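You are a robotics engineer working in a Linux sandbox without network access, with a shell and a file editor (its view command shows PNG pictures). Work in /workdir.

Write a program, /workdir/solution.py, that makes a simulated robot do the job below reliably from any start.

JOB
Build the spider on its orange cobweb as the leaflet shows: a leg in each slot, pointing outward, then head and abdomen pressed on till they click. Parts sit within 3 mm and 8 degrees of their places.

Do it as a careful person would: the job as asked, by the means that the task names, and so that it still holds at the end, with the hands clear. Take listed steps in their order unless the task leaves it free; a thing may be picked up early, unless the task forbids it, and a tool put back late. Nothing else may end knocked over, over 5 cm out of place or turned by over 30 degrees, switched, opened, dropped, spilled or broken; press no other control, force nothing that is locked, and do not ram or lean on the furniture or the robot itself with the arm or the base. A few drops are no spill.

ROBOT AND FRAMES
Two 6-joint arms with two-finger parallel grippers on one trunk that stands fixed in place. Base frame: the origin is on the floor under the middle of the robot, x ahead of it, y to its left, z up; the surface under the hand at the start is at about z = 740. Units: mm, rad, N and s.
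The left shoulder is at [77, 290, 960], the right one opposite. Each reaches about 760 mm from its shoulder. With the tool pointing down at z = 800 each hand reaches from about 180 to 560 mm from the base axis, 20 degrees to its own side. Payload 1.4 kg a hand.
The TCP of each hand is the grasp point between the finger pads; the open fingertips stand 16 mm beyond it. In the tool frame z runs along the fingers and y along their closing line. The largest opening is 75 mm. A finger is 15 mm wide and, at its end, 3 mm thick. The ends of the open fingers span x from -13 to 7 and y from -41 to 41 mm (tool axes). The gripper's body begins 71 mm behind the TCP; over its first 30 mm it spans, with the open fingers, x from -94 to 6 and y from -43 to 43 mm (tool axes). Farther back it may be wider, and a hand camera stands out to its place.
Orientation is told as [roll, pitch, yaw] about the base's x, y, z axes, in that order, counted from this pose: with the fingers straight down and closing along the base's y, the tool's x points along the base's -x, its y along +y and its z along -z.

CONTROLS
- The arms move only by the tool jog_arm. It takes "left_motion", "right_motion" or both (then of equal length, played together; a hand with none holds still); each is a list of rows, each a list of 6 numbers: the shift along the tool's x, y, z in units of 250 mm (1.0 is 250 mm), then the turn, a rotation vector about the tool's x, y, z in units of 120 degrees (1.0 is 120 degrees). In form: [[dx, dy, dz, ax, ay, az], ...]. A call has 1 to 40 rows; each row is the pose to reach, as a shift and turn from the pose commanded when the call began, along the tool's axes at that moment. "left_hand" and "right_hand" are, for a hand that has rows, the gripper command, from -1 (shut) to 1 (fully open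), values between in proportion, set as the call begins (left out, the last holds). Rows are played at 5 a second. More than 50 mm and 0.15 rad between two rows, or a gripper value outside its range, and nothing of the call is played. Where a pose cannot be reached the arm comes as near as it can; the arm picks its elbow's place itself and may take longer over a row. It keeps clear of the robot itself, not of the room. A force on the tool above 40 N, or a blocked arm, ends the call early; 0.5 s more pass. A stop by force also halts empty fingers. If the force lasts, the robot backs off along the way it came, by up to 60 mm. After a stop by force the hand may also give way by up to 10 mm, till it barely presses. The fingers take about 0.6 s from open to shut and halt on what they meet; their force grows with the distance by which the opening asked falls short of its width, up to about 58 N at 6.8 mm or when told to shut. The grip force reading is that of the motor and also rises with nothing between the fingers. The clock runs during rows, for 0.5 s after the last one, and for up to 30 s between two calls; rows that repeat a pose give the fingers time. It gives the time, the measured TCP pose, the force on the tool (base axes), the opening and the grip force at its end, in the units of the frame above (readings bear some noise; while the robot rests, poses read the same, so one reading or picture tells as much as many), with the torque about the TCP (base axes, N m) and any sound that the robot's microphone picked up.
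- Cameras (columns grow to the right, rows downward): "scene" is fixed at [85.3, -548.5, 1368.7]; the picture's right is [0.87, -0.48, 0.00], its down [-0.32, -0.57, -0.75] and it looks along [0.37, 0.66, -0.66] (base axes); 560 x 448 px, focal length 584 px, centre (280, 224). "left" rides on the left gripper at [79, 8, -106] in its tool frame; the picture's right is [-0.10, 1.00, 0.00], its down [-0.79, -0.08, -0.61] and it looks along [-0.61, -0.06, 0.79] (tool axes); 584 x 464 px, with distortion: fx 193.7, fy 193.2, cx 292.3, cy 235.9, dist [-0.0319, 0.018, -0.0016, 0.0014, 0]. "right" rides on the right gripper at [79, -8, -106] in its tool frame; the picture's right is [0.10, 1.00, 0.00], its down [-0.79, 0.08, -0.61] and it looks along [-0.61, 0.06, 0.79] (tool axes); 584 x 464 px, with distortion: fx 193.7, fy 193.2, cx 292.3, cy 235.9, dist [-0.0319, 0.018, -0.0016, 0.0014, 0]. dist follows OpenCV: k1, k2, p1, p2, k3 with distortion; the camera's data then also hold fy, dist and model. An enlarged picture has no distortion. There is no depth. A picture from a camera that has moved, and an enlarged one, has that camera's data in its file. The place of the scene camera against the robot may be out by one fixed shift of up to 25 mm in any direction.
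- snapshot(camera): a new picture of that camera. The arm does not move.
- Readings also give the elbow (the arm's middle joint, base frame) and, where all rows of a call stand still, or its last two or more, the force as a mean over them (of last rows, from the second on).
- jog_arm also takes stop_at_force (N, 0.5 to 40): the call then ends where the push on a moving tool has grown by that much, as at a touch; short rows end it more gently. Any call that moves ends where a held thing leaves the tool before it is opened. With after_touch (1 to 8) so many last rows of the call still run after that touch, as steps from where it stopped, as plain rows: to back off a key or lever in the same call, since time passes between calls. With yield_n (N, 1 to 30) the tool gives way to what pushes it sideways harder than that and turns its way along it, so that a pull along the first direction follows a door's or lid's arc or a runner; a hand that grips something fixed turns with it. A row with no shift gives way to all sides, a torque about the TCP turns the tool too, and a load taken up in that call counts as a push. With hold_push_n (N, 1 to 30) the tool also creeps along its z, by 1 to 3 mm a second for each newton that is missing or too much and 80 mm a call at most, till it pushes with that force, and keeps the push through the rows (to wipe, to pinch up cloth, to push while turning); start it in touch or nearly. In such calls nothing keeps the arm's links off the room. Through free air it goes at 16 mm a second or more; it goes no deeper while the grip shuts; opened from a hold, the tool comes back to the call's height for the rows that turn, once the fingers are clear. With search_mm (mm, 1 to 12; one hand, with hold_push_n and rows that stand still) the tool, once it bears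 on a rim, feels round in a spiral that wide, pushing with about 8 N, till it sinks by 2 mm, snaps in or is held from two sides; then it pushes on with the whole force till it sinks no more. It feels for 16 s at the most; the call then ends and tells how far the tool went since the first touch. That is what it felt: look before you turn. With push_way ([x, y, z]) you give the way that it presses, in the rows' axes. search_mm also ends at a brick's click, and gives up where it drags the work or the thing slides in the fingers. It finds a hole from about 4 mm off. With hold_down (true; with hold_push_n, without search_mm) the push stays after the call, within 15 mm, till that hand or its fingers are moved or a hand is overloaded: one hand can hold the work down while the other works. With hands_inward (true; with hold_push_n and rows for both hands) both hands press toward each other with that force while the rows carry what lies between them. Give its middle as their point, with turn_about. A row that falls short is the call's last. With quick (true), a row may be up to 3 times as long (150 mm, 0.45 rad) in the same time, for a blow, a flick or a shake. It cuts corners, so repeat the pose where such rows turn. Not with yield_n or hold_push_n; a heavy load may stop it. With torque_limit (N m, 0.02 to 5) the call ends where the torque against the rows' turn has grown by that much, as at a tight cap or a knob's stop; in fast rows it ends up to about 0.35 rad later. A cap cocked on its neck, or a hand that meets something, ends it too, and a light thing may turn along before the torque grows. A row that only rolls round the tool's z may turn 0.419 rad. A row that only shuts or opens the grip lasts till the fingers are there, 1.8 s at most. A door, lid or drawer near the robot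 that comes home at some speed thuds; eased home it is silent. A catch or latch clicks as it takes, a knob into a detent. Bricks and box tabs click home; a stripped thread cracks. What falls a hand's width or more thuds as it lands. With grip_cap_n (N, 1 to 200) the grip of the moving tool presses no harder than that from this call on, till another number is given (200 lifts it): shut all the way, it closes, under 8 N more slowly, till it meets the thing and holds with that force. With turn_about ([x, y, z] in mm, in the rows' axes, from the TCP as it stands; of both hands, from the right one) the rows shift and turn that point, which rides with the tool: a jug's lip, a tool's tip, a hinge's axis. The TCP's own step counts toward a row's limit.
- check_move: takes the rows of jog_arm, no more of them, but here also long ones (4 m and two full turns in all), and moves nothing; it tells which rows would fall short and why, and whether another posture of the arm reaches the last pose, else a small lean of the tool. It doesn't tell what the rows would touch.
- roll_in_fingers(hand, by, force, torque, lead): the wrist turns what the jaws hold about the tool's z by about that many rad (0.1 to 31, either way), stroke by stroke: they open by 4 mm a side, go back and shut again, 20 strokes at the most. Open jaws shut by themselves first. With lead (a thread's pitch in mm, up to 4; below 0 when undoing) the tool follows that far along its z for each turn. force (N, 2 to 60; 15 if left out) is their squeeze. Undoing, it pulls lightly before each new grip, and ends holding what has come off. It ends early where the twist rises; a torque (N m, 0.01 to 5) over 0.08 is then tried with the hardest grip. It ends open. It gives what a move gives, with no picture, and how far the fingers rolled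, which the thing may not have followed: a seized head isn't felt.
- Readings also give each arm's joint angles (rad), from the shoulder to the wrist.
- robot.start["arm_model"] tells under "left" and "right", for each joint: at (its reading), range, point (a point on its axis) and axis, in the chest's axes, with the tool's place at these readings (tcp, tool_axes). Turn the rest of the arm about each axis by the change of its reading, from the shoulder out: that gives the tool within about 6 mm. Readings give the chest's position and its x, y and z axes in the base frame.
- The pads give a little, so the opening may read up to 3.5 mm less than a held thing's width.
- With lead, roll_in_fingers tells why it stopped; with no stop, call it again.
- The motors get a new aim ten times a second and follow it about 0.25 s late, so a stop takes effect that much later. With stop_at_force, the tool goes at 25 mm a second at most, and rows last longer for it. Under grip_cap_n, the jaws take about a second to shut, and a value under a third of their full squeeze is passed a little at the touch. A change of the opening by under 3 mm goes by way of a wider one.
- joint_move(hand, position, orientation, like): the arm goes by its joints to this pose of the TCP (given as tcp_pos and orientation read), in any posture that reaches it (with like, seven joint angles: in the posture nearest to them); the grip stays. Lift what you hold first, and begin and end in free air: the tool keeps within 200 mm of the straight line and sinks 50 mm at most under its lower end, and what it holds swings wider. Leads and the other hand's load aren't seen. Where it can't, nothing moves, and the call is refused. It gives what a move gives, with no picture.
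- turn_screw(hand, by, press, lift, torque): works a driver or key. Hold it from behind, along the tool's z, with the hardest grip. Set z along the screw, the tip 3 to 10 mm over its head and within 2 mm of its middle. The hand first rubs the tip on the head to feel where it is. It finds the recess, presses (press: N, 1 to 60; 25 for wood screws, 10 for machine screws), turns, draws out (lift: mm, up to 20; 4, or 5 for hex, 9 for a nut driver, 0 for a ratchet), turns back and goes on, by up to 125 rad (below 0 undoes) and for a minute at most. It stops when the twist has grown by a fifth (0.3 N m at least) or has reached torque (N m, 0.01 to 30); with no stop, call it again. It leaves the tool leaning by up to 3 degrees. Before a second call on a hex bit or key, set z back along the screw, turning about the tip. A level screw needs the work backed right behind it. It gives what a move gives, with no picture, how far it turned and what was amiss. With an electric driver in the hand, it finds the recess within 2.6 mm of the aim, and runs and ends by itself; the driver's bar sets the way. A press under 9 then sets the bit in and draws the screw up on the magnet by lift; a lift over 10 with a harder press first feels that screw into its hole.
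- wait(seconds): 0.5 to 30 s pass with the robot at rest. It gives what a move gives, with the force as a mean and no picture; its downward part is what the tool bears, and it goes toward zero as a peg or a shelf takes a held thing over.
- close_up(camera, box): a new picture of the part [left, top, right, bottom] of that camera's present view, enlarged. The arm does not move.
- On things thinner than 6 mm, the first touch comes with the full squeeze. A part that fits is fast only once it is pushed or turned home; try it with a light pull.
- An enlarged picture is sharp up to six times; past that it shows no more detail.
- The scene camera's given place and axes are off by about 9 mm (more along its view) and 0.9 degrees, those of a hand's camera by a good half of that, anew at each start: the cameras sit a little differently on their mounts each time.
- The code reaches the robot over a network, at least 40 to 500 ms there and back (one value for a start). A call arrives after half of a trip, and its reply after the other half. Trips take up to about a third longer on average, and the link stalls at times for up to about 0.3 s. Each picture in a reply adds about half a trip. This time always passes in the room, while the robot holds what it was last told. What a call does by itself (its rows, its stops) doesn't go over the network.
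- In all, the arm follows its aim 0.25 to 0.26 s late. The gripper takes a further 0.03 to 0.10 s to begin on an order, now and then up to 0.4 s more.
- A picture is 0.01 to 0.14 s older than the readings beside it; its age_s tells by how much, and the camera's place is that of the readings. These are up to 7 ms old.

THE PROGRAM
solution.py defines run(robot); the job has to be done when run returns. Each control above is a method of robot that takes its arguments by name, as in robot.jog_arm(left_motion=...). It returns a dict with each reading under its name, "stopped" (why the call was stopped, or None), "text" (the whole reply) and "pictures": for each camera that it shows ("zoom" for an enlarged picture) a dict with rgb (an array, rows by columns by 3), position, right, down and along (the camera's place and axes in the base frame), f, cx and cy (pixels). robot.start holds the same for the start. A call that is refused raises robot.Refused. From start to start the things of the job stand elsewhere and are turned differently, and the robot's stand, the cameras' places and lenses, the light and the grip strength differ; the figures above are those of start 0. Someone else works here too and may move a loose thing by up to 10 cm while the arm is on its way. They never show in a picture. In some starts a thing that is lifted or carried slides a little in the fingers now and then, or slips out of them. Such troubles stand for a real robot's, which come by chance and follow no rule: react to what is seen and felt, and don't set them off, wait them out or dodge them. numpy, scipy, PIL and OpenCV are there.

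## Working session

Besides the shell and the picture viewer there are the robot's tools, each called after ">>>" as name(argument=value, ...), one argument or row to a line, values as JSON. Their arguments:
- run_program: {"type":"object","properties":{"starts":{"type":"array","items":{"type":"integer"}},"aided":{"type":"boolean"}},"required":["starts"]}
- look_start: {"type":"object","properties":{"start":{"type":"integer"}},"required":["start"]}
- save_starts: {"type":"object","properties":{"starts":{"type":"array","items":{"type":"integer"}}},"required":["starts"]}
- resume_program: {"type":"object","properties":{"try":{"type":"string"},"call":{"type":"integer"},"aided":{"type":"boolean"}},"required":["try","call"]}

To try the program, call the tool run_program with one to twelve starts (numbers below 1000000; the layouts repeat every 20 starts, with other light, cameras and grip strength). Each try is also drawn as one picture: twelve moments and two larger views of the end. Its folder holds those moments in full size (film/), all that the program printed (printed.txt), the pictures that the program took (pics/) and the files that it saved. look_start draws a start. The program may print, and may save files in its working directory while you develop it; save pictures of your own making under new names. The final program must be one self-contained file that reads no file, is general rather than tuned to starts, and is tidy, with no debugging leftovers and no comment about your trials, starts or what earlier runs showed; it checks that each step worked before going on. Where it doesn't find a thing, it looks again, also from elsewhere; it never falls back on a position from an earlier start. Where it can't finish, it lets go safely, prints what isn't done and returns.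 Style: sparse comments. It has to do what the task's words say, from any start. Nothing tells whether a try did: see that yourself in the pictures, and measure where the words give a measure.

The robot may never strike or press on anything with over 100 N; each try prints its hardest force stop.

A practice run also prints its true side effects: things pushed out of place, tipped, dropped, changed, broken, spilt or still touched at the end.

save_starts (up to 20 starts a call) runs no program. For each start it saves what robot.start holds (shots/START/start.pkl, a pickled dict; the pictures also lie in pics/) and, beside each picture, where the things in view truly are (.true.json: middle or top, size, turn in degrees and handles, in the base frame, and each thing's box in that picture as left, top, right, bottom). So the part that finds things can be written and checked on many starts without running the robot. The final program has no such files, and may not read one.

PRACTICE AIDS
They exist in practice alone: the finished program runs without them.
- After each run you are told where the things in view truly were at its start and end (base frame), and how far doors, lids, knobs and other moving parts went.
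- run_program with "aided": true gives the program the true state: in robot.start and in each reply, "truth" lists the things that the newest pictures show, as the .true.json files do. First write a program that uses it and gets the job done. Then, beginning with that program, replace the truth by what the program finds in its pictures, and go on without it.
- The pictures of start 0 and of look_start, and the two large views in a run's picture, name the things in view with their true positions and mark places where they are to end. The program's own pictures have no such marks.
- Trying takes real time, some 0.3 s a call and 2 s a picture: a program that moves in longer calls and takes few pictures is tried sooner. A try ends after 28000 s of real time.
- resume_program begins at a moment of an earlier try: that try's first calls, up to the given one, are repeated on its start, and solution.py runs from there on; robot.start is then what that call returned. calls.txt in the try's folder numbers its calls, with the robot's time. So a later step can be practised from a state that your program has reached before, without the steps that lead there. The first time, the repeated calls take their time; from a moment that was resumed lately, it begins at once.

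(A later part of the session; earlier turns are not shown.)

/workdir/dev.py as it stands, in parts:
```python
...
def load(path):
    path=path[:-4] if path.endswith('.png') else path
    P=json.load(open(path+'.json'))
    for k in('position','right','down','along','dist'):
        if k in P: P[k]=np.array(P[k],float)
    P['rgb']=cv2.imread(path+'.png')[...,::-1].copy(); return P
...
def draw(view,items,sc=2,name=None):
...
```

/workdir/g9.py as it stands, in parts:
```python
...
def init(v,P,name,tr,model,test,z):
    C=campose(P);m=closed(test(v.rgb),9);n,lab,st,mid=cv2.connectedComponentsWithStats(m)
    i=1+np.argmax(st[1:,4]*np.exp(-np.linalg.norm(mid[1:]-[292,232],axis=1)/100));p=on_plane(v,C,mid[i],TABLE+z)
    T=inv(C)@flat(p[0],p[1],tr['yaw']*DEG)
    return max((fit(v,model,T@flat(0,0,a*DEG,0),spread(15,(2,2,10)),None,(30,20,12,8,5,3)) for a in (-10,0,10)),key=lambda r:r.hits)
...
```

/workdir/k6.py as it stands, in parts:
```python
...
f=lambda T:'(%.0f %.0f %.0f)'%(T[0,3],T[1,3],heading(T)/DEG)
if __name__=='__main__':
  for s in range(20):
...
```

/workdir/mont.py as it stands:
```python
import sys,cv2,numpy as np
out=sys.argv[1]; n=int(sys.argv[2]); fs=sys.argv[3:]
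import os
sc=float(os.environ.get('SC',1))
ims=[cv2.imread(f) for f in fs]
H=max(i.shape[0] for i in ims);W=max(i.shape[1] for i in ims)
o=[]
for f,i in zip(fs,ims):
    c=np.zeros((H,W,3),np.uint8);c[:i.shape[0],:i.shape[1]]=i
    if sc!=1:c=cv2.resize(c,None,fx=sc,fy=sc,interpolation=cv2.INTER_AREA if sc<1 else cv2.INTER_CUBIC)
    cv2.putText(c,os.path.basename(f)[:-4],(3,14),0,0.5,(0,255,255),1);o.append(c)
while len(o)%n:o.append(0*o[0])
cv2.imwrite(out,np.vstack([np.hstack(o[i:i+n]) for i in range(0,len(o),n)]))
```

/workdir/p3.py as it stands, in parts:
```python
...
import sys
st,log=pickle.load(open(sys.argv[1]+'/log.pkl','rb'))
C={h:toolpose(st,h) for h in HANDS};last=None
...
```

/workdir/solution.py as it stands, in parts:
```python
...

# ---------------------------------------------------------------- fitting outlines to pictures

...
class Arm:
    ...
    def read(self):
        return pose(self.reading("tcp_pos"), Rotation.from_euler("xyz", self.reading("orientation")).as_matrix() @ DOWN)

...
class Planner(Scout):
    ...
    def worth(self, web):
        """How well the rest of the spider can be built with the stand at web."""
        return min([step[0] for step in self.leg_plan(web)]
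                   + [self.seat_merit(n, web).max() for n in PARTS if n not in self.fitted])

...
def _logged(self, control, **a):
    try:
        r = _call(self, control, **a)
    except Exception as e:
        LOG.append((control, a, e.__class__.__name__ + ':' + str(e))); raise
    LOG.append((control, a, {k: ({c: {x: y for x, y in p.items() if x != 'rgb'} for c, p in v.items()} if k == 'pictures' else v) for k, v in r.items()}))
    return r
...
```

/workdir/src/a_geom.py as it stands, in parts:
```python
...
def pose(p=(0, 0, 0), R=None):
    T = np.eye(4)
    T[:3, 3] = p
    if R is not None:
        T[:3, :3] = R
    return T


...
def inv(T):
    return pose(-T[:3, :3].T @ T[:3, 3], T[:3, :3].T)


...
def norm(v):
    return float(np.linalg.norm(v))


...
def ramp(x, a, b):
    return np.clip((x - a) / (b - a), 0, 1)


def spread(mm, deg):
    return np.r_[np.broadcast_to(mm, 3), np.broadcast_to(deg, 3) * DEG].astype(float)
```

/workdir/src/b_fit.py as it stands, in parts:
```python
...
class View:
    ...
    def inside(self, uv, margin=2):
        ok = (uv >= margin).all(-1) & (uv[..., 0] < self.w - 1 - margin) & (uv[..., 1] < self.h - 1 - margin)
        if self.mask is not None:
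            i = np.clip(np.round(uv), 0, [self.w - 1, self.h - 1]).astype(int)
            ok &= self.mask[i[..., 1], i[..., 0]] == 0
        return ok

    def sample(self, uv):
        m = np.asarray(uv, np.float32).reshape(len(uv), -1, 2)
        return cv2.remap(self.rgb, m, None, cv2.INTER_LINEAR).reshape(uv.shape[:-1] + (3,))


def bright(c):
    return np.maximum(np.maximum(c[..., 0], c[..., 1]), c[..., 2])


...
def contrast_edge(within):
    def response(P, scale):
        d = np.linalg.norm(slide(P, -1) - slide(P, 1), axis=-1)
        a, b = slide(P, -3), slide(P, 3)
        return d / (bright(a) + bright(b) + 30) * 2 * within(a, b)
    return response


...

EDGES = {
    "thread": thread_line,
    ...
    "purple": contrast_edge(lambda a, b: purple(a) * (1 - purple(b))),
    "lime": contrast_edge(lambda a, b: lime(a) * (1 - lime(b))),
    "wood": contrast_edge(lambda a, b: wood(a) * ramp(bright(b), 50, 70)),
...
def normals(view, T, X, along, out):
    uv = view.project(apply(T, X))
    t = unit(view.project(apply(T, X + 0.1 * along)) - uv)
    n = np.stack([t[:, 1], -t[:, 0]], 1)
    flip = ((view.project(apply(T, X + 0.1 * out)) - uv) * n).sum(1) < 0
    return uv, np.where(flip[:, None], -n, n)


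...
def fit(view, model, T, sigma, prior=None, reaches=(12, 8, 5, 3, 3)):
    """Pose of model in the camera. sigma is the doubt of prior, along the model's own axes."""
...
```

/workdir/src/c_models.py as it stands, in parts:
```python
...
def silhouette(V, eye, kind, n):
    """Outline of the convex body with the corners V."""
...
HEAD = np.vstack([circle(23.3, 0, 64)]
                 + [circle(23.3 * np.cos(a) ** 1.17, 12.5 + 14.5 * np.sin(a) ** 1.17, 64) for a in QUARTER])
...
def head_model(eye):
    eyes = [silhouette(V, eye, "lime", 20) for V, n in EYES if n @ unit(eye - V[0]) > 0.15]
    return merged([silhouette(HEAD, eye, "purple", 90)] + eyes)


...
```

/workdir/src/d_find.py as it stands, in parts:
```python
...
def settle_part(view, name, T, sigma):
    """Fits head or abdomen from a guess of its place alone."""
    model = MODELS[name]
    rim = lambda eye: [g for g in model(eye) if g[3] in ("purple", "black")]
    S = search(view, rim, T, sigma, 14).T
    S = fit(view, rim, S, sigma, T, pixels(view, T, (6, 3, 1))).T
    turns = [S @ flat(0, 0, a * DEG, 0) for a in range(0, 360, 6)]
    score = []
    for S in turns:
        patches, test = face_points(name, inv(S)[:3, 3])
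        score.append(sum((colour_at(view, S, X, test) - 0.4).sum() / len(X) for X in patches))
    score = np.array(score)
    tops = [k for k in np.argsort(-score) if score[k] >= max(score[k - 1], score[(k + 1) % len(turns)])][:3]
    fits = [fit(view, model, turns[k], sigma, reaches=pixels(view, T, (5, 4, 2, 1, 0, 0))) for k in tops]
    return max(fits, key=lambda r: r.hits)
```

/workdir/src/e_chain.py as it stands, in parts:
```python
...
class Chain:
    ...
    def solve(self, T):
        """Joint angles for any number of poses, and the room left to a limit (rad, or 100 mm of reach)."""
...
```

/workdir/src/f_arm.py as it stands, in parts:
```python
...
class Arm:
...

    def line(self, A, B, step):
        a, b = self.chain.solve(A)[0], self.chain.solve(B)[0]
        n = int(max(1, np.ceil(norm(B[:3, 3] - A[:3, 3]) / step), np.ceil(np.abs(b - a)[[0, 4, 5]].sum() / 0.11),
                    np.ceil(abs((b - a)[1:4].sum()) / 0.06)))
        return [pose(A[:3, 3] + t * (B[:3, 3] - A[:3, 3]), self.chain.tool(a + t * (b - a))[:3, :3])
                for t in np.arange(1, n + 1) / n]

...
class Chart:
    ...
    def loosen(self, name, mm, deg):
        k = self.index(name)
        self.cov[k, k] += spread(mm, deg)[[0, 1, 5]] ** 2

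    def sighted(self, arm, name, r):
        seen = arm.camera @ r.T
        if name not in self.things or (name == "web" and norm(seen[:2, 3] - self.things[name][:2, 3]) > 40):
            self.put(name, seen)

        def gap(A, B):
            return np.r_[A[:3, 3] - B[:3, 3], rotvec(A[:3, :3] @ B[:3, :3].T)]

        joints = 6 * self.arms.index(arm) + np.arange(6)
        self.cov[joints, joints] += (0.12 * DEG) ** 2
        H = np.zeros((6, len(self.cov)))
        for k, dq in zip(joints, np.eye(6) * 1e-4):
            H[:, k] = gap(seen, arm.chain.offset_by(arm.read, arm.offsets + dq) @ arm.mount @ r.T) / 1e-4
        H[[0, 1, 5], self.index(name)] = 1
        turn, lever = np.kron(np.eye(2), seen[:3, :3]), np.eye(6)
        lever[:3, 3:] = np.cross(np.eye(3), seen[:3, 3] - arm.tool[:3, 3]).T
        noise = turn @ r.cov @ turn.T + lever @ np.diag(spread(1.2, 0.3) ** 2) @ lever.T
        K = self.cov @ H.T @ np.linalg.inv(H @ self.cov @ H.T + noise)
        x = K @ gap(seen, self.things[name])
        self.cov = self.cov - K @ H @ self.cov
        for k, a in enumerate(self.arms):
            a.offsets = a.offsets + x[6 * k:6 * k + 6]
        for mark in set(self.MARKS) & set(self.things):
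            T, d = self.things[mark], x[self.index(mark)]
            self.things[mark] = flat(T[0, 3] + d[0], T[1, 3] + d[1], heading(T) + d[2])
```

>>> run_program(
  starts=[12,9],
)

```text
start 12: the program ran to its end; ended at 257 s after 97 calls; force stops 0; side effects: sp head is still touched; picture: runs/011_start12/film.png
truly, at the start (base frame, mm): cobweb stand middle [370.0, 23.0, 760.0], turned -91.0 degrees; spider leg middle [288.0, 204.0, 772.0], turned 90.0 degrees; spider leg middle [330.0, 204.0, 772.0], turned 90.0 degrees; spider leg middle [372.0, 204.0, 772.0], turned 90.0 degrees; spider leg middle [414.0, 204.0, 772.0], turned 90.0 degrees; spider leg middle [288.0, -140.0, 772.0], turned -90.0 degrees; spider leg middle [330.0, -140.0, 772.0], turned -90.0 degrees; spider leg middle [372.0, -140.0, 772.0], turned -90.0 degrees; spider leg middle [414.0, -140.0, 772.0], turned -90.0 degrees; spider head middle [481.0, 189.0, 753.0], turned -124.0 degrees; spider abdomen middle [498.0, -206.0, 761.0], turned -17.0 degrees; backbone middle [301.0, -288.0, 758.0], turned -70.0 degrees; leg bone middle [414.0, -281.0, 767.0], turned 180.0 degrees; ribcage middle [221.0, -308.0, 765.0], turned -98.0 degrees; leg bone middle [414.0, -319.0, 767.0], turned 180.0 degrees; grinning skull middle [302.0, -378.0, 773.0], turned -105.0 degrees
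truly, at the end (base frame, mm): cobweb stand middle [368.0, 22.0, 760.0], turned -90.0 degrees; spider leg middle [288.0, 204.0, 772.0], turned 90.0 degrees; spider leg middle [330.0, 204.0, 772.0], turned 90.0 degrees; spider leg middle [372.0, 204.0, 772.0], turned 90.0 degrees; spider leg middle [408.0, 60.0, 776.0], turned 43.0 degrees; spider leg middle [382.0, 75.0, 776.0], turned 76.0 degrees; spider leg middle [330.0, -140.0, 772.0], turned -90.0 degrees; spider leg middle [326.0, 57.0, 776.0], turned 139.0 degrees; spider leg middle [352.0, 74.0, 776.0], turned 107.0 degrees; spider head middle [482.0, 188.0, 753.0], turned -124.0 degrees; spider abdomen middle [498.0, -206.0, 761.0], turned -17.0 degrees; grinning skull middle [302.0, -378.0, 773.0], turned -105.0 degrees; ribcage middle [221.0, -308.0, 765.0], turned -98.0 degrees; pelvis middle [216.0, -408.0, 753.0], turned -80.0 degrees; backbone middle [301.0, -288.0, 758.0], turned -70.0 degrees; leg bone middle [414.0, -319.0, 767.0], turned 180.0 degrees
 0.52 42 [ 2.13  0.12 -0.95  0.31  4.86 -0.06]
#54 LEG left -63.0 2 0.97 4.999999999999992 (0, -2, 0)
#58 rack1 0.66 184 [ 2.32  0.2   6.24 -0.24 -0.72  0.  ]
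#61 rack1 0.53 101 [ 0.74 -1.51  1.08 -0.22 -0.75 -0.13]
#61 held [ 0.99  0.67 -4.53  0.03 -0.28 -0.56] 7.1
#66 web 0.81 331 [ 0.89 -3.01 -3.16 -0.6   0.45  0.16]
#66 in hand 0.74 31 [ 1.03 -0.13 -1.27 -0.04  0.51 -0.35]
#68 web 0.75 193 [ 2.06 -2.45 -1.6  -0.31  0.37 -0.11]
#69 above [ 1.13 -1.35 12.71  0.04  0.06  0.12]
#70 push 18.4s [ -0.45   1.39 -13.64] [-2.3  0.4  9.2] left joints allow a turn about the tool's z of: [4.014, -0.175] | the left tool went since the first touch: [-0.7, 0.2, 0.0]
#70 down [ 2.08 -1.68 -0.92 -1.15  0.27 -0.04]
#73 web 0.73 251 [ 0.88 -2.51  0.08 -0.08  0.12  0.62]
#73 stand moved [-0.82  0.14  1.67  0.23 -0.26  0.67]
#73 in hand 0.53 47 [ 0.26 -1.34  0.53 -0.84  0.02 -1.28]
#73 LEG left -63.0 3 1.00 0.0 (-1.8, 1.8, 0)
#76 rack0 0.78 357 [ 2.82 -0.02 -0.89  0.17 -0.42 -0.21]
#79 rack0 0.90 187 [ 0.52  0.11 -0.63 -0.02 -0.42 -0.07]
#79 held [ 0.93  0.14 -0.71 -0.01 -0.28 -0.14] 7.0
#83 web 0.75 316 [ 0.65 -0.66  0.81  0.14 -0.28  0.64]
#83 in hand 0.93 37 [ 0.53 -0.18 -1.15 -0.23  0.81 -0.31]
#85 web 0.69 203 [ 1.41 -1.22  0.41  0.16 -0.08  0.24]
#86 above [-2.    1.32 13.47 -0.13  0.33 -0.45]
#87 push 17.9s [-0.11  1.33 -4.2 ] [ 4.3 -2.1 11. ] left joints allow a turn about the tool's z of: [3.491, -0.698] | the left tool went since the first touch: [-0.5, 0.2, -0.1]
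#87 down [-1.47  1.17  9.32 -1.61  0.65 -0.51]
#90 web 0.65 239 [ 0.48 -1.22  0.77  0.05 -0.09  0.36]
#90 stand moved [-1.06 -0.13  0.36 -0.1  -0.01  0.14]
#90 in hand 0.48 47 [ 0.51 -0.44  0.3  -1.2  -0.15 -0.78]
#90 PART head left (1.0 0.0 -719.5 y0.0 t0.0)
#94 head 0.59 100 [ 1.65 -2.15 -2.59  0.15  0.08 -0.04]
#97 head 0.25 31 [ 2.64  0.33 -2.81  0.29 -0.64 -0.84]
Traceback (most recent call last):
  File "solution.py", line 1411, in run
    try: f(robot)
         ~^^^^^^^
  File "solution.py", line 1428, in run
    for n in PARTS: j.add_part(n)
                    ~~~~~~~~~~^^^
  File "solution.py", line 1364, in add_part
    held = self.take(arm, name, G)
  File "solution.py", line 1325, in take
    held = inv(arm.tool) @ self.see(arm, name, apply(T, 15 * EZ), radius, 5)
                           ~~~~~~~~^^^^^^^^^^^^^^^^^^^^^^^^^^^^^^^^^^^^^^^^^
  File "solution.py", line 1266, in see
    raise Trouble(f"lost sight of the {name}")
<run_path>.Trouble: lost sight of the head
calls 97 pics 35 cpu 18

start 9: the program ran to its end; ended at 60 s after 23 calls; force stops 0; side effects: sp leg7 is still touched; picture: runs/011_start9/film.png
truly, at the start (base frame, mm): cobweb stand middle [490.0, -26.0, 760.0], turned -86.0 degrees; spider leg middle [438.0, 154.0, 772.0], turned 90.0 degrees; spider leg middle [480.0, 154.0, 772.0], turned 90.0 degrees; spider leg middle [522.0, 154.0, 772.0], turned 90.0 degrees; spider leg middle [564.0, 154.0, 772.0], turned 90.0 degrees; spider leg middle [438.0, -190.0, 772.0], turned -90.0 degrees; spider leg middle [480.0, -190.0, 772.0], turned -90.0 degrees; spider leg middle [522.0, -190.0, 772.0], turned -90.0 degrees; spider leg middle [564.0, -190.0, 772.0], turned -90.0 degrees; spider head middle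 [332.0, 80.0, 753.0], turned -114.0 degrees; spider abdomen middle [320.0, -13.0, 761.0], turned -134.0 degrees; pelvis middle [366.0, -458.0, 753.0], turned -80.0 degrees; grinning skull middle [452.0, -428.0, 773.0], turned -105.0 degrees; ribcage middle [371.0, -358.0, 765.0], turned -98.0 degrees; graveyard plinth middle [501.0, -593.0, 771.0], turned -90.0 degrees; backbone middle [451.0, -338.0, 758.0], turned -70.0 degrees
truly, at the end (base frame, mm): cobweb stand middle [490.0, -26.0, 760.0], turned -86.0 degrees; spider leg middle [438.0, 154.0, 772.0], turned 90.0 degrees; spider leg middle [480.0, 154.0, 772.0], turned 90.0 degrees; spider leg middle [522.0, 154.0, 772.0], turned 90.0 degrees; spider leg middle [564.0, 154.0, 772.0], turned 90.0 degrees; spider leg middle [438.0, -190.0, 772.0], turned -90.0 degrees; spider leg middle [480.0, -190.0, 772.0], turned -90.0 degrees; spider leg middle [522.0, -190.0, 772.0], turned -90.0 degrees; spider leg middle [554.0, -164.0, 872.0], turned -63.0 degrees; spider head middle [332.0, 80.0, 753.0], turned -114.0 degrees; spider abdomen middle [320.0, -13.0, 761.0], turned -134.0 degrees; leaflet middle [737.0, -108.0, 873.0], turned -85.0 degrees; leg bone middle [564.0, -331.0, 767.0], turned 180.0 degrees; leg bone middle [564.0, -369.0, 767.0], turned 180.0 degrees; backbone middle [451.0, -338.0, 758.0], turned -70.0 degrees; arm bone middle [565.0, -407.0, 768.0], turned 180.0 degrees
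#14 LEG right 21.0 0 1.00 0.0 (0, 0, 0)
#17 rack1 0.59 245 [17.78 19.11 -2.01 -0.26 -1.54 -4.8 ]
#20 rack1 0.49 182 [0.31 0.1  1.02 0.09 0.03 0.04]
#20 held [-19.65  -0.18   5.     1.46   1.37   5.69] 7.0
Traceback (most recent call last):
  File "solution.py", line 1411, in run
    try: f(robot)
         ~^^^^^^^
  File "solution.py", line 1427, in run
    j.insert_leg(arm, slot, j.take_leg(arm, rack, y, G), np.array(bias))
    ~~~~~~~~~~~~^^^^^^^^^^^^^^^^^^^^^^^^^^^^^^^^^^^^^^^^^^^^^^^^^^^^^^^^
  File "solution.py", line 1301, in insert_leg
    arm.travel(goal(self.things["web"], 36))
    ~~~~~~~~~~^^^^^^^^^^^^^^^^^^^^^^^^^^^^^^
  File "solution.py", line 859, in travel
    self.move(self.overhead(self.aim), self.overhead(T), opening=opening)
    ~~~~~~~~~^^^^^^^^^^^^^^^^^^^^^^^^^^^^^^^^^^^^^^^^^^^^^^^^^^^^^^^^^^^^
  File "solution.py", line 847, in move
    stopped = self.play(piece + piece[-1:], opening)["stopped"]
              ~~~~~~~~~^^^^^^^^^^^^^^^^^^^^^^^^^^^^^
  File "solution.py", line 832, in play
    reply = self.link.call("jog_arm", **options)
  File "solution.py", line 1400, in _logged
    r = _call(self, control, **a)
  File "solution.py", line 773, in call
    reply = getattr(self.robot, control)(**arguments)
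Refused: row 10 steps farther than a row can; nothing moved
calls 23 pics 12 cpu 21
```

```bash
cd /workdir; head -32 runs/011_start12/printed.txt | cut -c1-260; ls runs/011_start9/pics | head -50; cat runs/011_start9/calls.txt | cut -c1-100 | head -30
```

```text
#17 LEG right 21.0 0 0.93 10.000000000000012 (0, 0, 0)
#20 rack1 0.84 394 [ 2.   -4.34 -0.98 -0.29 -0.26  0.15]
#23 rack1 0.89 271 [-0.79 -2.05 -0.47  0.03 -0.13  0.32]
#23 held [ 0.43 -0.4   0.23  0.15  0.02  0.13] 7.2
#28 web 0.89 423 [-2.19 -4.92  1.99  0.5   0.69  0.12]
#28 in hand 0.76 28 [-0.02  0.08 -0.13  0.    0.18 -0.41]
#30 web 0.85 262 [-1.21 -0.96  0.44 -0.04  0.32 -0.04]
#31 above [-0.48  0.56 15.08 -0.3   0.16 -0.19]
#32 push 4.0s [  1.72  -1.41 -15.53] [-0.7 -1.6  1.6] right joints allow a turn about the tool's z of: [3.491, -0.524] | the right tool went since the first touch: [2.1, -1.6, -11.8] | stopped in row 3 (right hand): it sank and bears again, or is held from two
#32 down [-2.76  0.85 -0.44  0.11  0.15 -0.25]
#35 web 0.82 312 [0.41 0.31 0.95 0.05 0.11 0.02]
#35 stand moved [ 1.72  1.15  0.52  0.1  -0.21  0.1 ]
#35 in hand 0.58 42 [ 0.45  1.56 -1.48  1.97  5.44  0.85]
#35 LEG right 63.0 1 0.96 4.999999999999992 (2, 0, 0)
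#39 rack1 0.79 296 [ 2.26 -0.82 -1.7  -0.39 -0.16  0.04]
#42 rack1 0.90 117 [ 1.28 -0.35 -1.23  0.23 -0.16  0.14]
#42 held [-1.05  0.25  0.21  0.33 -0.29  0.43] 7.1
#47 web 0.80 354 [ 0.35 -0.84  0.15 -0.2   0.26 -0.03]
#47 in hand 0.88 35 [ 0.52 -0.03 -0.28 -0.06 -0.62 -0.64]
#49 web 0.79 228 [-0.11 -0.28  0.39 -0.04  0.46 -0.05]
#50 above [ 1.48  0.49 13.65  0.11  0.18  0.  ]
#51 push 9.6s [  0.9   -3.61 -13.64] [-4.1 -7.2 -0.5] right joints allow a turn about the tool's z of: [2.967, -1.047] | the right tool went since the first touch: [1.1, -4.2, -11.4] | stopped in row 3 (right hand): it sank and bears again, or is held from two
#51 down [-2.11  0.69 -0.    0.13 -0.11 -0.24]
#54 web 0.76 284 [ 1.32 -0.49  0.59 -0.03  0.15  0.24]
#54 stand moved [ 1.78 -0.37  0.21  0.01 -0.31  0.27]
#54 in hand 0.52 42 [ 2.13  0.12 -0.95  0.31  4.86 -0.06]
#54 LEG left -63.0 2 0.97 4.999999999999992 (0, -2, 0)
#58 rack1 0.66 184 [ 2.32  0.2   6.24 -0.24 -0.72  0.  ]
#61 rack1 0.53 101 [ 0.74 -1.51  1.08 -0.22 -0.75 -0.13]
#61 held [ 0.99  0.67 -4.53  0.03 -0.28 -0.56] 7.1
#66 web 0.81 331 [ 0.89 -3.01 -3.16 -0.6   0.45  0.16]
#66 in hand 0.74 31 [ 1.03 -0.13 -1.27 -0.04  0.51 -0.35]
000_left.json
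000_left.png
000_right.json
000_right.png
000_scene.json
000_scene.png
004_zoom.json
004_zoom.png
005_left.json
005_left.png
006_zoom.json
006_zoom.png
007_zoom.json
007_zoom.png
008_zoom.json
008_zoom.png
010_zoom.json
010_zoom.png
011_zoom.json
011_zoom.png
015_zoom.json
015_zoom.png
017_right.json
017_right.png
018_zoom.json
018_zoom.png
022_zoom.json
022_zoom.png
026_zoom.json
026_zoom.png
1 2.4 s jog_arm
2 8.1 s jog_arm
3 8.3 s close_up
4 9.4 s snapshot
5 10.0 s close_up
6 11.7 s close_up
7 13.6 s close_up
8 16.1 s close_up
9 17.5 s close_up
10 23.0 s jog_arm
11 28.1 s jog_arm
12 28.4 s close_up
13 29.3 s snapshot
14 29.9 s close_up
15 46.4 s jog_arm
16 48.0 s jog_arm
17 48.3 s close_up
18 52.2 s jog_arm
19 54.0 s jog_arm
20 54.3 s close_up
21 57.2 s jog_arm
22 59.8 s jog_arm
```

```bash
cd /workdir; cat > replay.py <<'E'
"""replay.py RUN [module]: runs the current solution.py on the logged replies of RUN"""
import pickle,glob,sys,json,os,numpy as np,cv2
class Done(BaseException): pass
class Replay:
    class Refused(Exception): pass
    def __init__(s,d,stop=None):
        s.start,s.log=pickle.load(open(d+'/log.pkl','rb'));s.k=0;s.stop=stop;s.d=d
        s.files=sorted(f for f in glob.glob(d+'/pics/*.png') if not os.path.basename(f).startswith('000'))
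        s.start=dict(s.start,pictures={c:s.pic(d+f'/pics/000_{c}.png') for c in('left','right','scene')});s.n=0
    def pic(s,f):
        P=json.load(open(f[:-4]+'.json'));P['rgb']=cv2.imread(f)[...,::-1].copy();return P
    def __getattr__(s,c):
        def f(**a):
            if s.k>=len(s.log) or s.k==s.stop: raise Done()
            c0,a0,o=s.log[s.k];s.k+=1
            if c0!=c: print('DIVERGED at',s.k,c0,c);raise Done()
            if isinstance(o,str): raise s.Refused(o)
            o=dict(o)
            if o.get('pictures'):
                (key,p),=o['pictures'].items();s.file=s.files[s.n];o['pictures']={key:dict(p,rgb=s.pic(s.file)['rgb'])};s.n+=1
            return o
        return f
def replay(d,stop=None,src=None,patch=None):
    G={'__name__':'sol'};exec(compile(open(src or d+'/solution.py').read(),'sol','exec'),G)
    if patch: patch(G)
    R=Replay(d,stop);J=[];init=G['Scout'].__init__
    def grab(self,r): J.append(self);init(self,r)
    G['Scout'].__init__=grab
    try: G['run'](R)
    except Done: pass
    return G,J[0],R
def picfile(d,k):
    st,log=pickle.load(open(d+'/log.pkl','rb'));files=sorted(f for f in glob.glob(d+'/pics/*.png') if not os.path.basename(f).startswith('000'))
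    return files[sum(c[0] in('snapshot','close_up') for c in log[:k])-1]
if __name__=='__main__':
    if sys.argv[1]=='pic': print(*[picfile(sys.argv[2],int(k)) for k in sys.argv[3:]])
    else: replay(sys.argv[1],src='solution.py')
E
cat > r1.py <<'E'
from replay import *
G,j,R=replay('runs/011_start9',14)
for n,T in j.things.items(): print(n,G['fmt'](T))
for a in j.arms: print(a.offsets/G['DEG'],a.calibrated, G['untwist'](a.mount))
print(j.worth(j.things['web']))
E
python3 r1.py; SC=0.8 python3 mont.py pics/a.png 3 $(python3 replay.py pic runs/011_start12 94 97 35 83 85 90)
```

```text
#14 LEG right 21.0 0 1.00 0.0 (0, 0, 0)
calls 14 pics 10 cpu 17
web (501.9 -31.4 0.0 y-88.2 t0.0)
rack0 (516.4 141.4 0.0 y93.0 t0.0)
rack1 (531.2 -141.0 0.0 y-87.0 t0.0)
head (351.5 88.8 0.0 y-111.0 t0.0)
abdomen (345.1 -7.1 0.0 y-131.1 t0.0)
[ 0.   -0.32 -0.28 -2.84 -2.1   0.66] True [  70.57   10.06 -101.03   -0.5    -0.55    1.6 ]
[-0.01 -0.02  0.14 -2.02 -0.93  1.27] True [  80.78   -9.38 -104.62   -0.54   -0.49    1.42]
-6.322027276634105e-09
```

View /workdir/pics/a.png

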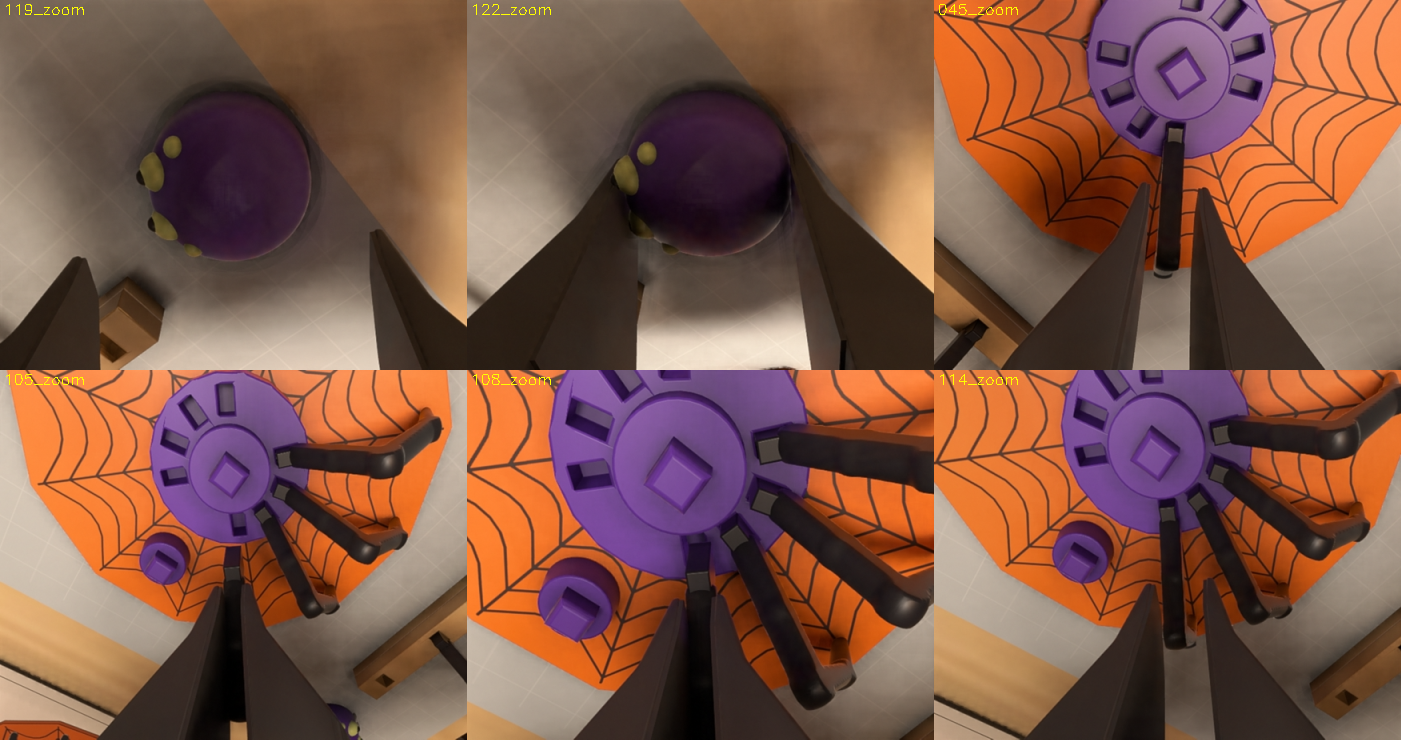

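```bash
cd /workdir; cat > r2.py <<'E'
from replay import *
from dev import draw,grid
ims=[]
G,j,R=replay('runs/011_start12',97,patch=lambda G:G.update(say=lambda*a:0))
globals().update({k:v for k,v in G.items() if k[0]!='_'})
v=j.view;arm=j.arms[0];print(arm.width,arm.gain)
T=inv(arm.camera)@j.things['head']
r=fit(v,head_model,T,spread((8,8,3),(.7,.7,8)),reaches=(15,10,5,3,3));print(r.share)
X,al,out,k=[g for g in head_model(inv(r.T)[:3,3]) if g[3]=='purple'][0];uv,n=normals(v,r.T,X,al,out)
for i in range(0,90,6): print(i,uv[i].round(),v.inside(uv[i]),*[v.sample((uv[i]+s*n[i])[None,None])[0,0].round().astype(int) for s in(-8,-3,0,3,8)])
v.rgb=255*(v.rgb/255)**.5;v.rgb[v.mask>0]*=[.7,1,.7]
draw(v,[(head_model,r.T)],2,'pics/a.png')
E
python3 r2.py | tail -18
```

```text
calls 97 pics 35 cpu 16
45.5 [1.   0.99 1.02]
0.2489132583141327
0 [282. 317.] True [56 36 39] [73 51 52] [93 68 65] [68 54 48] [70 57 50]
6 [255. 309.] True [46 31 32] [50 38 33] [38 29 12] [53 41 19] [71 57 36]
12 [227. 291.] True [33 25 26] [54 41 22] [63 47 22] [69 51 25] [83 71 51]
18 [204. 261.] False [7 3 8] [4 1 3] [10  5  6] [21 12 16] [18  9 10]
24 [195. 218.] False [97 79 37] [100  82  39] [99 81 38] [99 83 41] [98 81 41]
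30 [209. 172.] True [45 25 45] [53 36 46] [66 49 52] [51 40 39] [60 50 49]
36 [243. 130.] True [49 31 43] [44 29 38] [40 26 31] [47 38 34] [56 48 42]
42 [298. 114.] True [47 25 40] [40 22 35] [32 19 26] [36 26 25] [44 36 31]
48 [353. 130.] True [54 26 41] [47 22 37] [43 21 31] [33 21 22] [40 31 26]
54 [390. 170.] True [59 30 47] [61 31 43] [58 31 38] [47 28 30] [27 17 18]
60 [401. 220.] False [10  2  9] [7 2 7] [15  8 16] [28 17 27] [45 31 21]
66 [394. 264.] True [10  5  8] [13  8 11] [15  9 12] [32 25 28] [33 24 27]
72 [369. 295.] True [47 32 31] [59 44 43] [76 57 54] [97 78 73] [60 48 44]
78 [339. 312.] True [50 29 33] [63 39 41] [88 55 54] [74 53 46] [70 55 50]
84 [310. 318.] True [51 29 34] [69 41 43] [89 57 58] [85 67 62] [77 61 54]
```

View /workdir/pics/a.png

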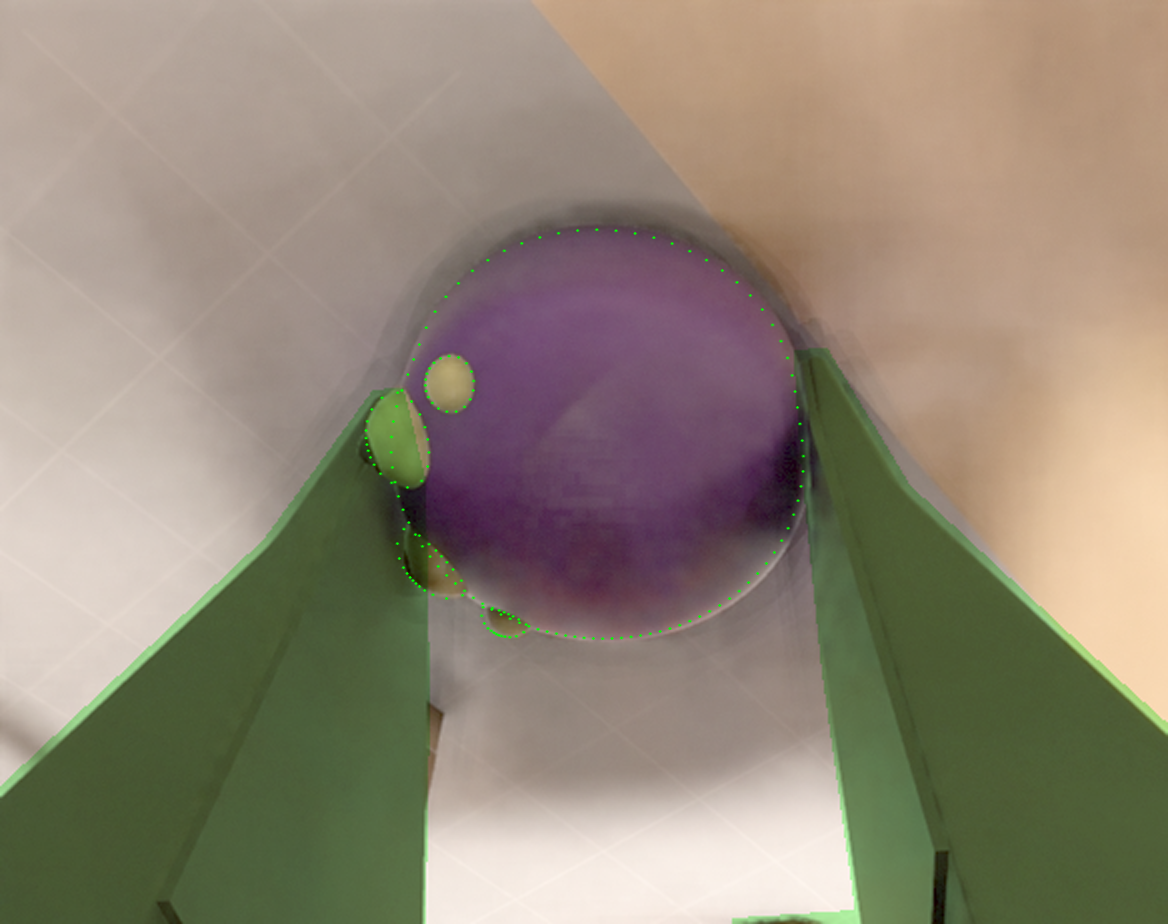

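```bash
cd /workdir; python3 - <<'E'
s=open('src/b_fit.py').read()
s=s.replace('''EDGES = {''','''def duskiness(a, b):
    inner, outer = (a[..., 2] + 2) / (a[..., 1] + 3), (b[..., 2] + 2) / (b[..., 1] + 3)
    return ramp(inner, 0.88, 1.05) * np.maximum(ramp(inner / outer, 1.04, 1.2), ramp(bright(b) / (bright(a) + 5), 1.3, 1.7))


EDGES = {''')
s=s.replace('''    "lime": contrast''','''    "dusky": contrast_edge(duskiness),
    "lime": contrast''')
open('src/b_fit.py','w').write(s)
s=open('src/c_models.py').read()
s=s.replace('silhouette(HEAD, eye, "purple", 90)','silhouette(HEAD, eye, "dusky", 90)')
open('src/c_models.py','w').write(s)
s=open('src/d_find.py').read()
s=s.replace('("purple", "black")','("dusky", "black")')
open('src/d_find.py','w').write(s)
s=open('src/f_arm.py').read()
s=s.replace('''        if name not in self.things or (name == "web" and norm(seen[:2, 3] - self.things[name][:2, 3]) > 40):
''','''        if name not in self.things:
''')
s=s.replace('''        K = self.cov @ H.T @ np.linalg.inv(H @ self.cov @ H.T + noise)
        x = K @ gap(seen, self.things[name])
''','''        surprise = gap(seen, self.things[name])
        if name == "web" and surprise @ np.linalg.solve(H @ self.cov @ H.T + noise, surprise) > 30:
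            self.loosen(name, 30, 10)
        K = self.cov @ H.T @ np.linalg.inv(H @ self.cov @ H.T + noise)
        x = K @ surprise
''')
s=s.replace('''    def line(self, A, B, step):
        a, b = self.chain.solve(A)[0], self.chain.solve(B)[0]
''','''    def line(self, A, B, step):
        a, b = (self.chain.solve(pose(self.chain.within(T)) @ T)[0] for T in (A, B))
''') if 0 else s
open('src/f_arm.py','w').write(s)
E
python3 r2.py | tail -16 | head -1; python3 - <<'E'
import pickle,numpy as np
st,log=pickle.load(open('/workdir/runs/011_start9/log.pkl','rb'))
R=np.array(log[-1][1]['right_motion'])*np.r_[[250]*3,[120]*3];np.set_printoptions(precision=1,suppress=True);print(np.diff(R,axis=0,prepend=0*R[:1]))
E
sed -n 1,200p t1.py
```

```text
0.2489132583141327
[[  5.7  -0.6  -0.6   0.1   0.1  -6. ]
 [  5.6  -0.5  -0.6   0.    0.1  -6. ]
 [  5.6  -0.5  -0.6   0.    0.1  -6. ]
 [  5.6  -0.5  -0.6   0.    0.1  -6. ]
 [  5.5  -0.5  -0.6   0.    0.1  -6. ]
 [  5.5  -0.5  -0.6   0.    0.1  -6. ]
 [  5.5  -0.5  -0.6  -0.    0.1  -6. ]
 [  5.5  -0.5  -0.7  -0.    0.1  -6. ]
 [  5.5  -0.6  -0.7  -0.    0.1  -6. ]
 [ 81.2  -8.4  -9.6  -1.7   2.3 -90.7]
 [  5.5  -0.6  -0.5  -0.2   0.2  -6.1]
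 [  5.5  -0.6  -0.5  -0.3   0.2  -6.1]
 [  5.4  -0.6  -0.4  -0.3   0.2  -6.1]
 [  5.5  -0.6  -0.4  -0.3   0.2  -6.1]
 [  5.4  -0.3  -0.4  -0.3   0.2  -6.1]
 [  5.4  -0.4  -0.3   6.1  -8.9 353.7]
 [  5.4  -0.4  -0.3   0.2   0.1  -6.2]
 [  5.4  -0.4  -0.2   0.2   0.1  -6.2]
 [  5.4  -0.4  -0.2   0.2   0.1  -6.2]
 [  5.4  -0.3  -0.2   0.2   0.1  -6.2]
 [  0.    0.    0.    0.    0.    0. ]]
from dev import *
import pickle,time
exec(lib('a','b','c','d','e'))
for s in range(20):
    T={};legs=set()
    for c in('scene','left','right'):
        for t in json.load(open(f'shots/{s}/pics/000_{c}.true.json'))['things']:
            if t['name']=='spider leg': legs.add(tuple(t['centre']))
            else: T[t['name']]=t['centre'][:2]
    x0=min(l[0] for l in legs);yl=max(l[1] for l in legs)
    for h in HANDS:
        P=load(f'shots/{s}/pics/000_{h}');v=View(P);C=campose(P);t0=time.time();o=''
        for f,tr in((spot_web,[T['cobweb stand']]),(spot_racks,[(x0+63,yl-30),(x0+63,yl-314)]),(spot_head,[T.get('spider head',(0,0))]),(spot_abdomen,[T.get('spider abdomen',(0,0))])):
            o+=' | '+' '.join('%3d'%min(norm((C@S)[:2,3]-t) for t in tr)+('/%d'%(heading(C@S)/DEG) if f is spot_racks else '') for S in f(v,C))
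        print(s,h[0],'%.1fs'%(time.time()-t0),o)
```

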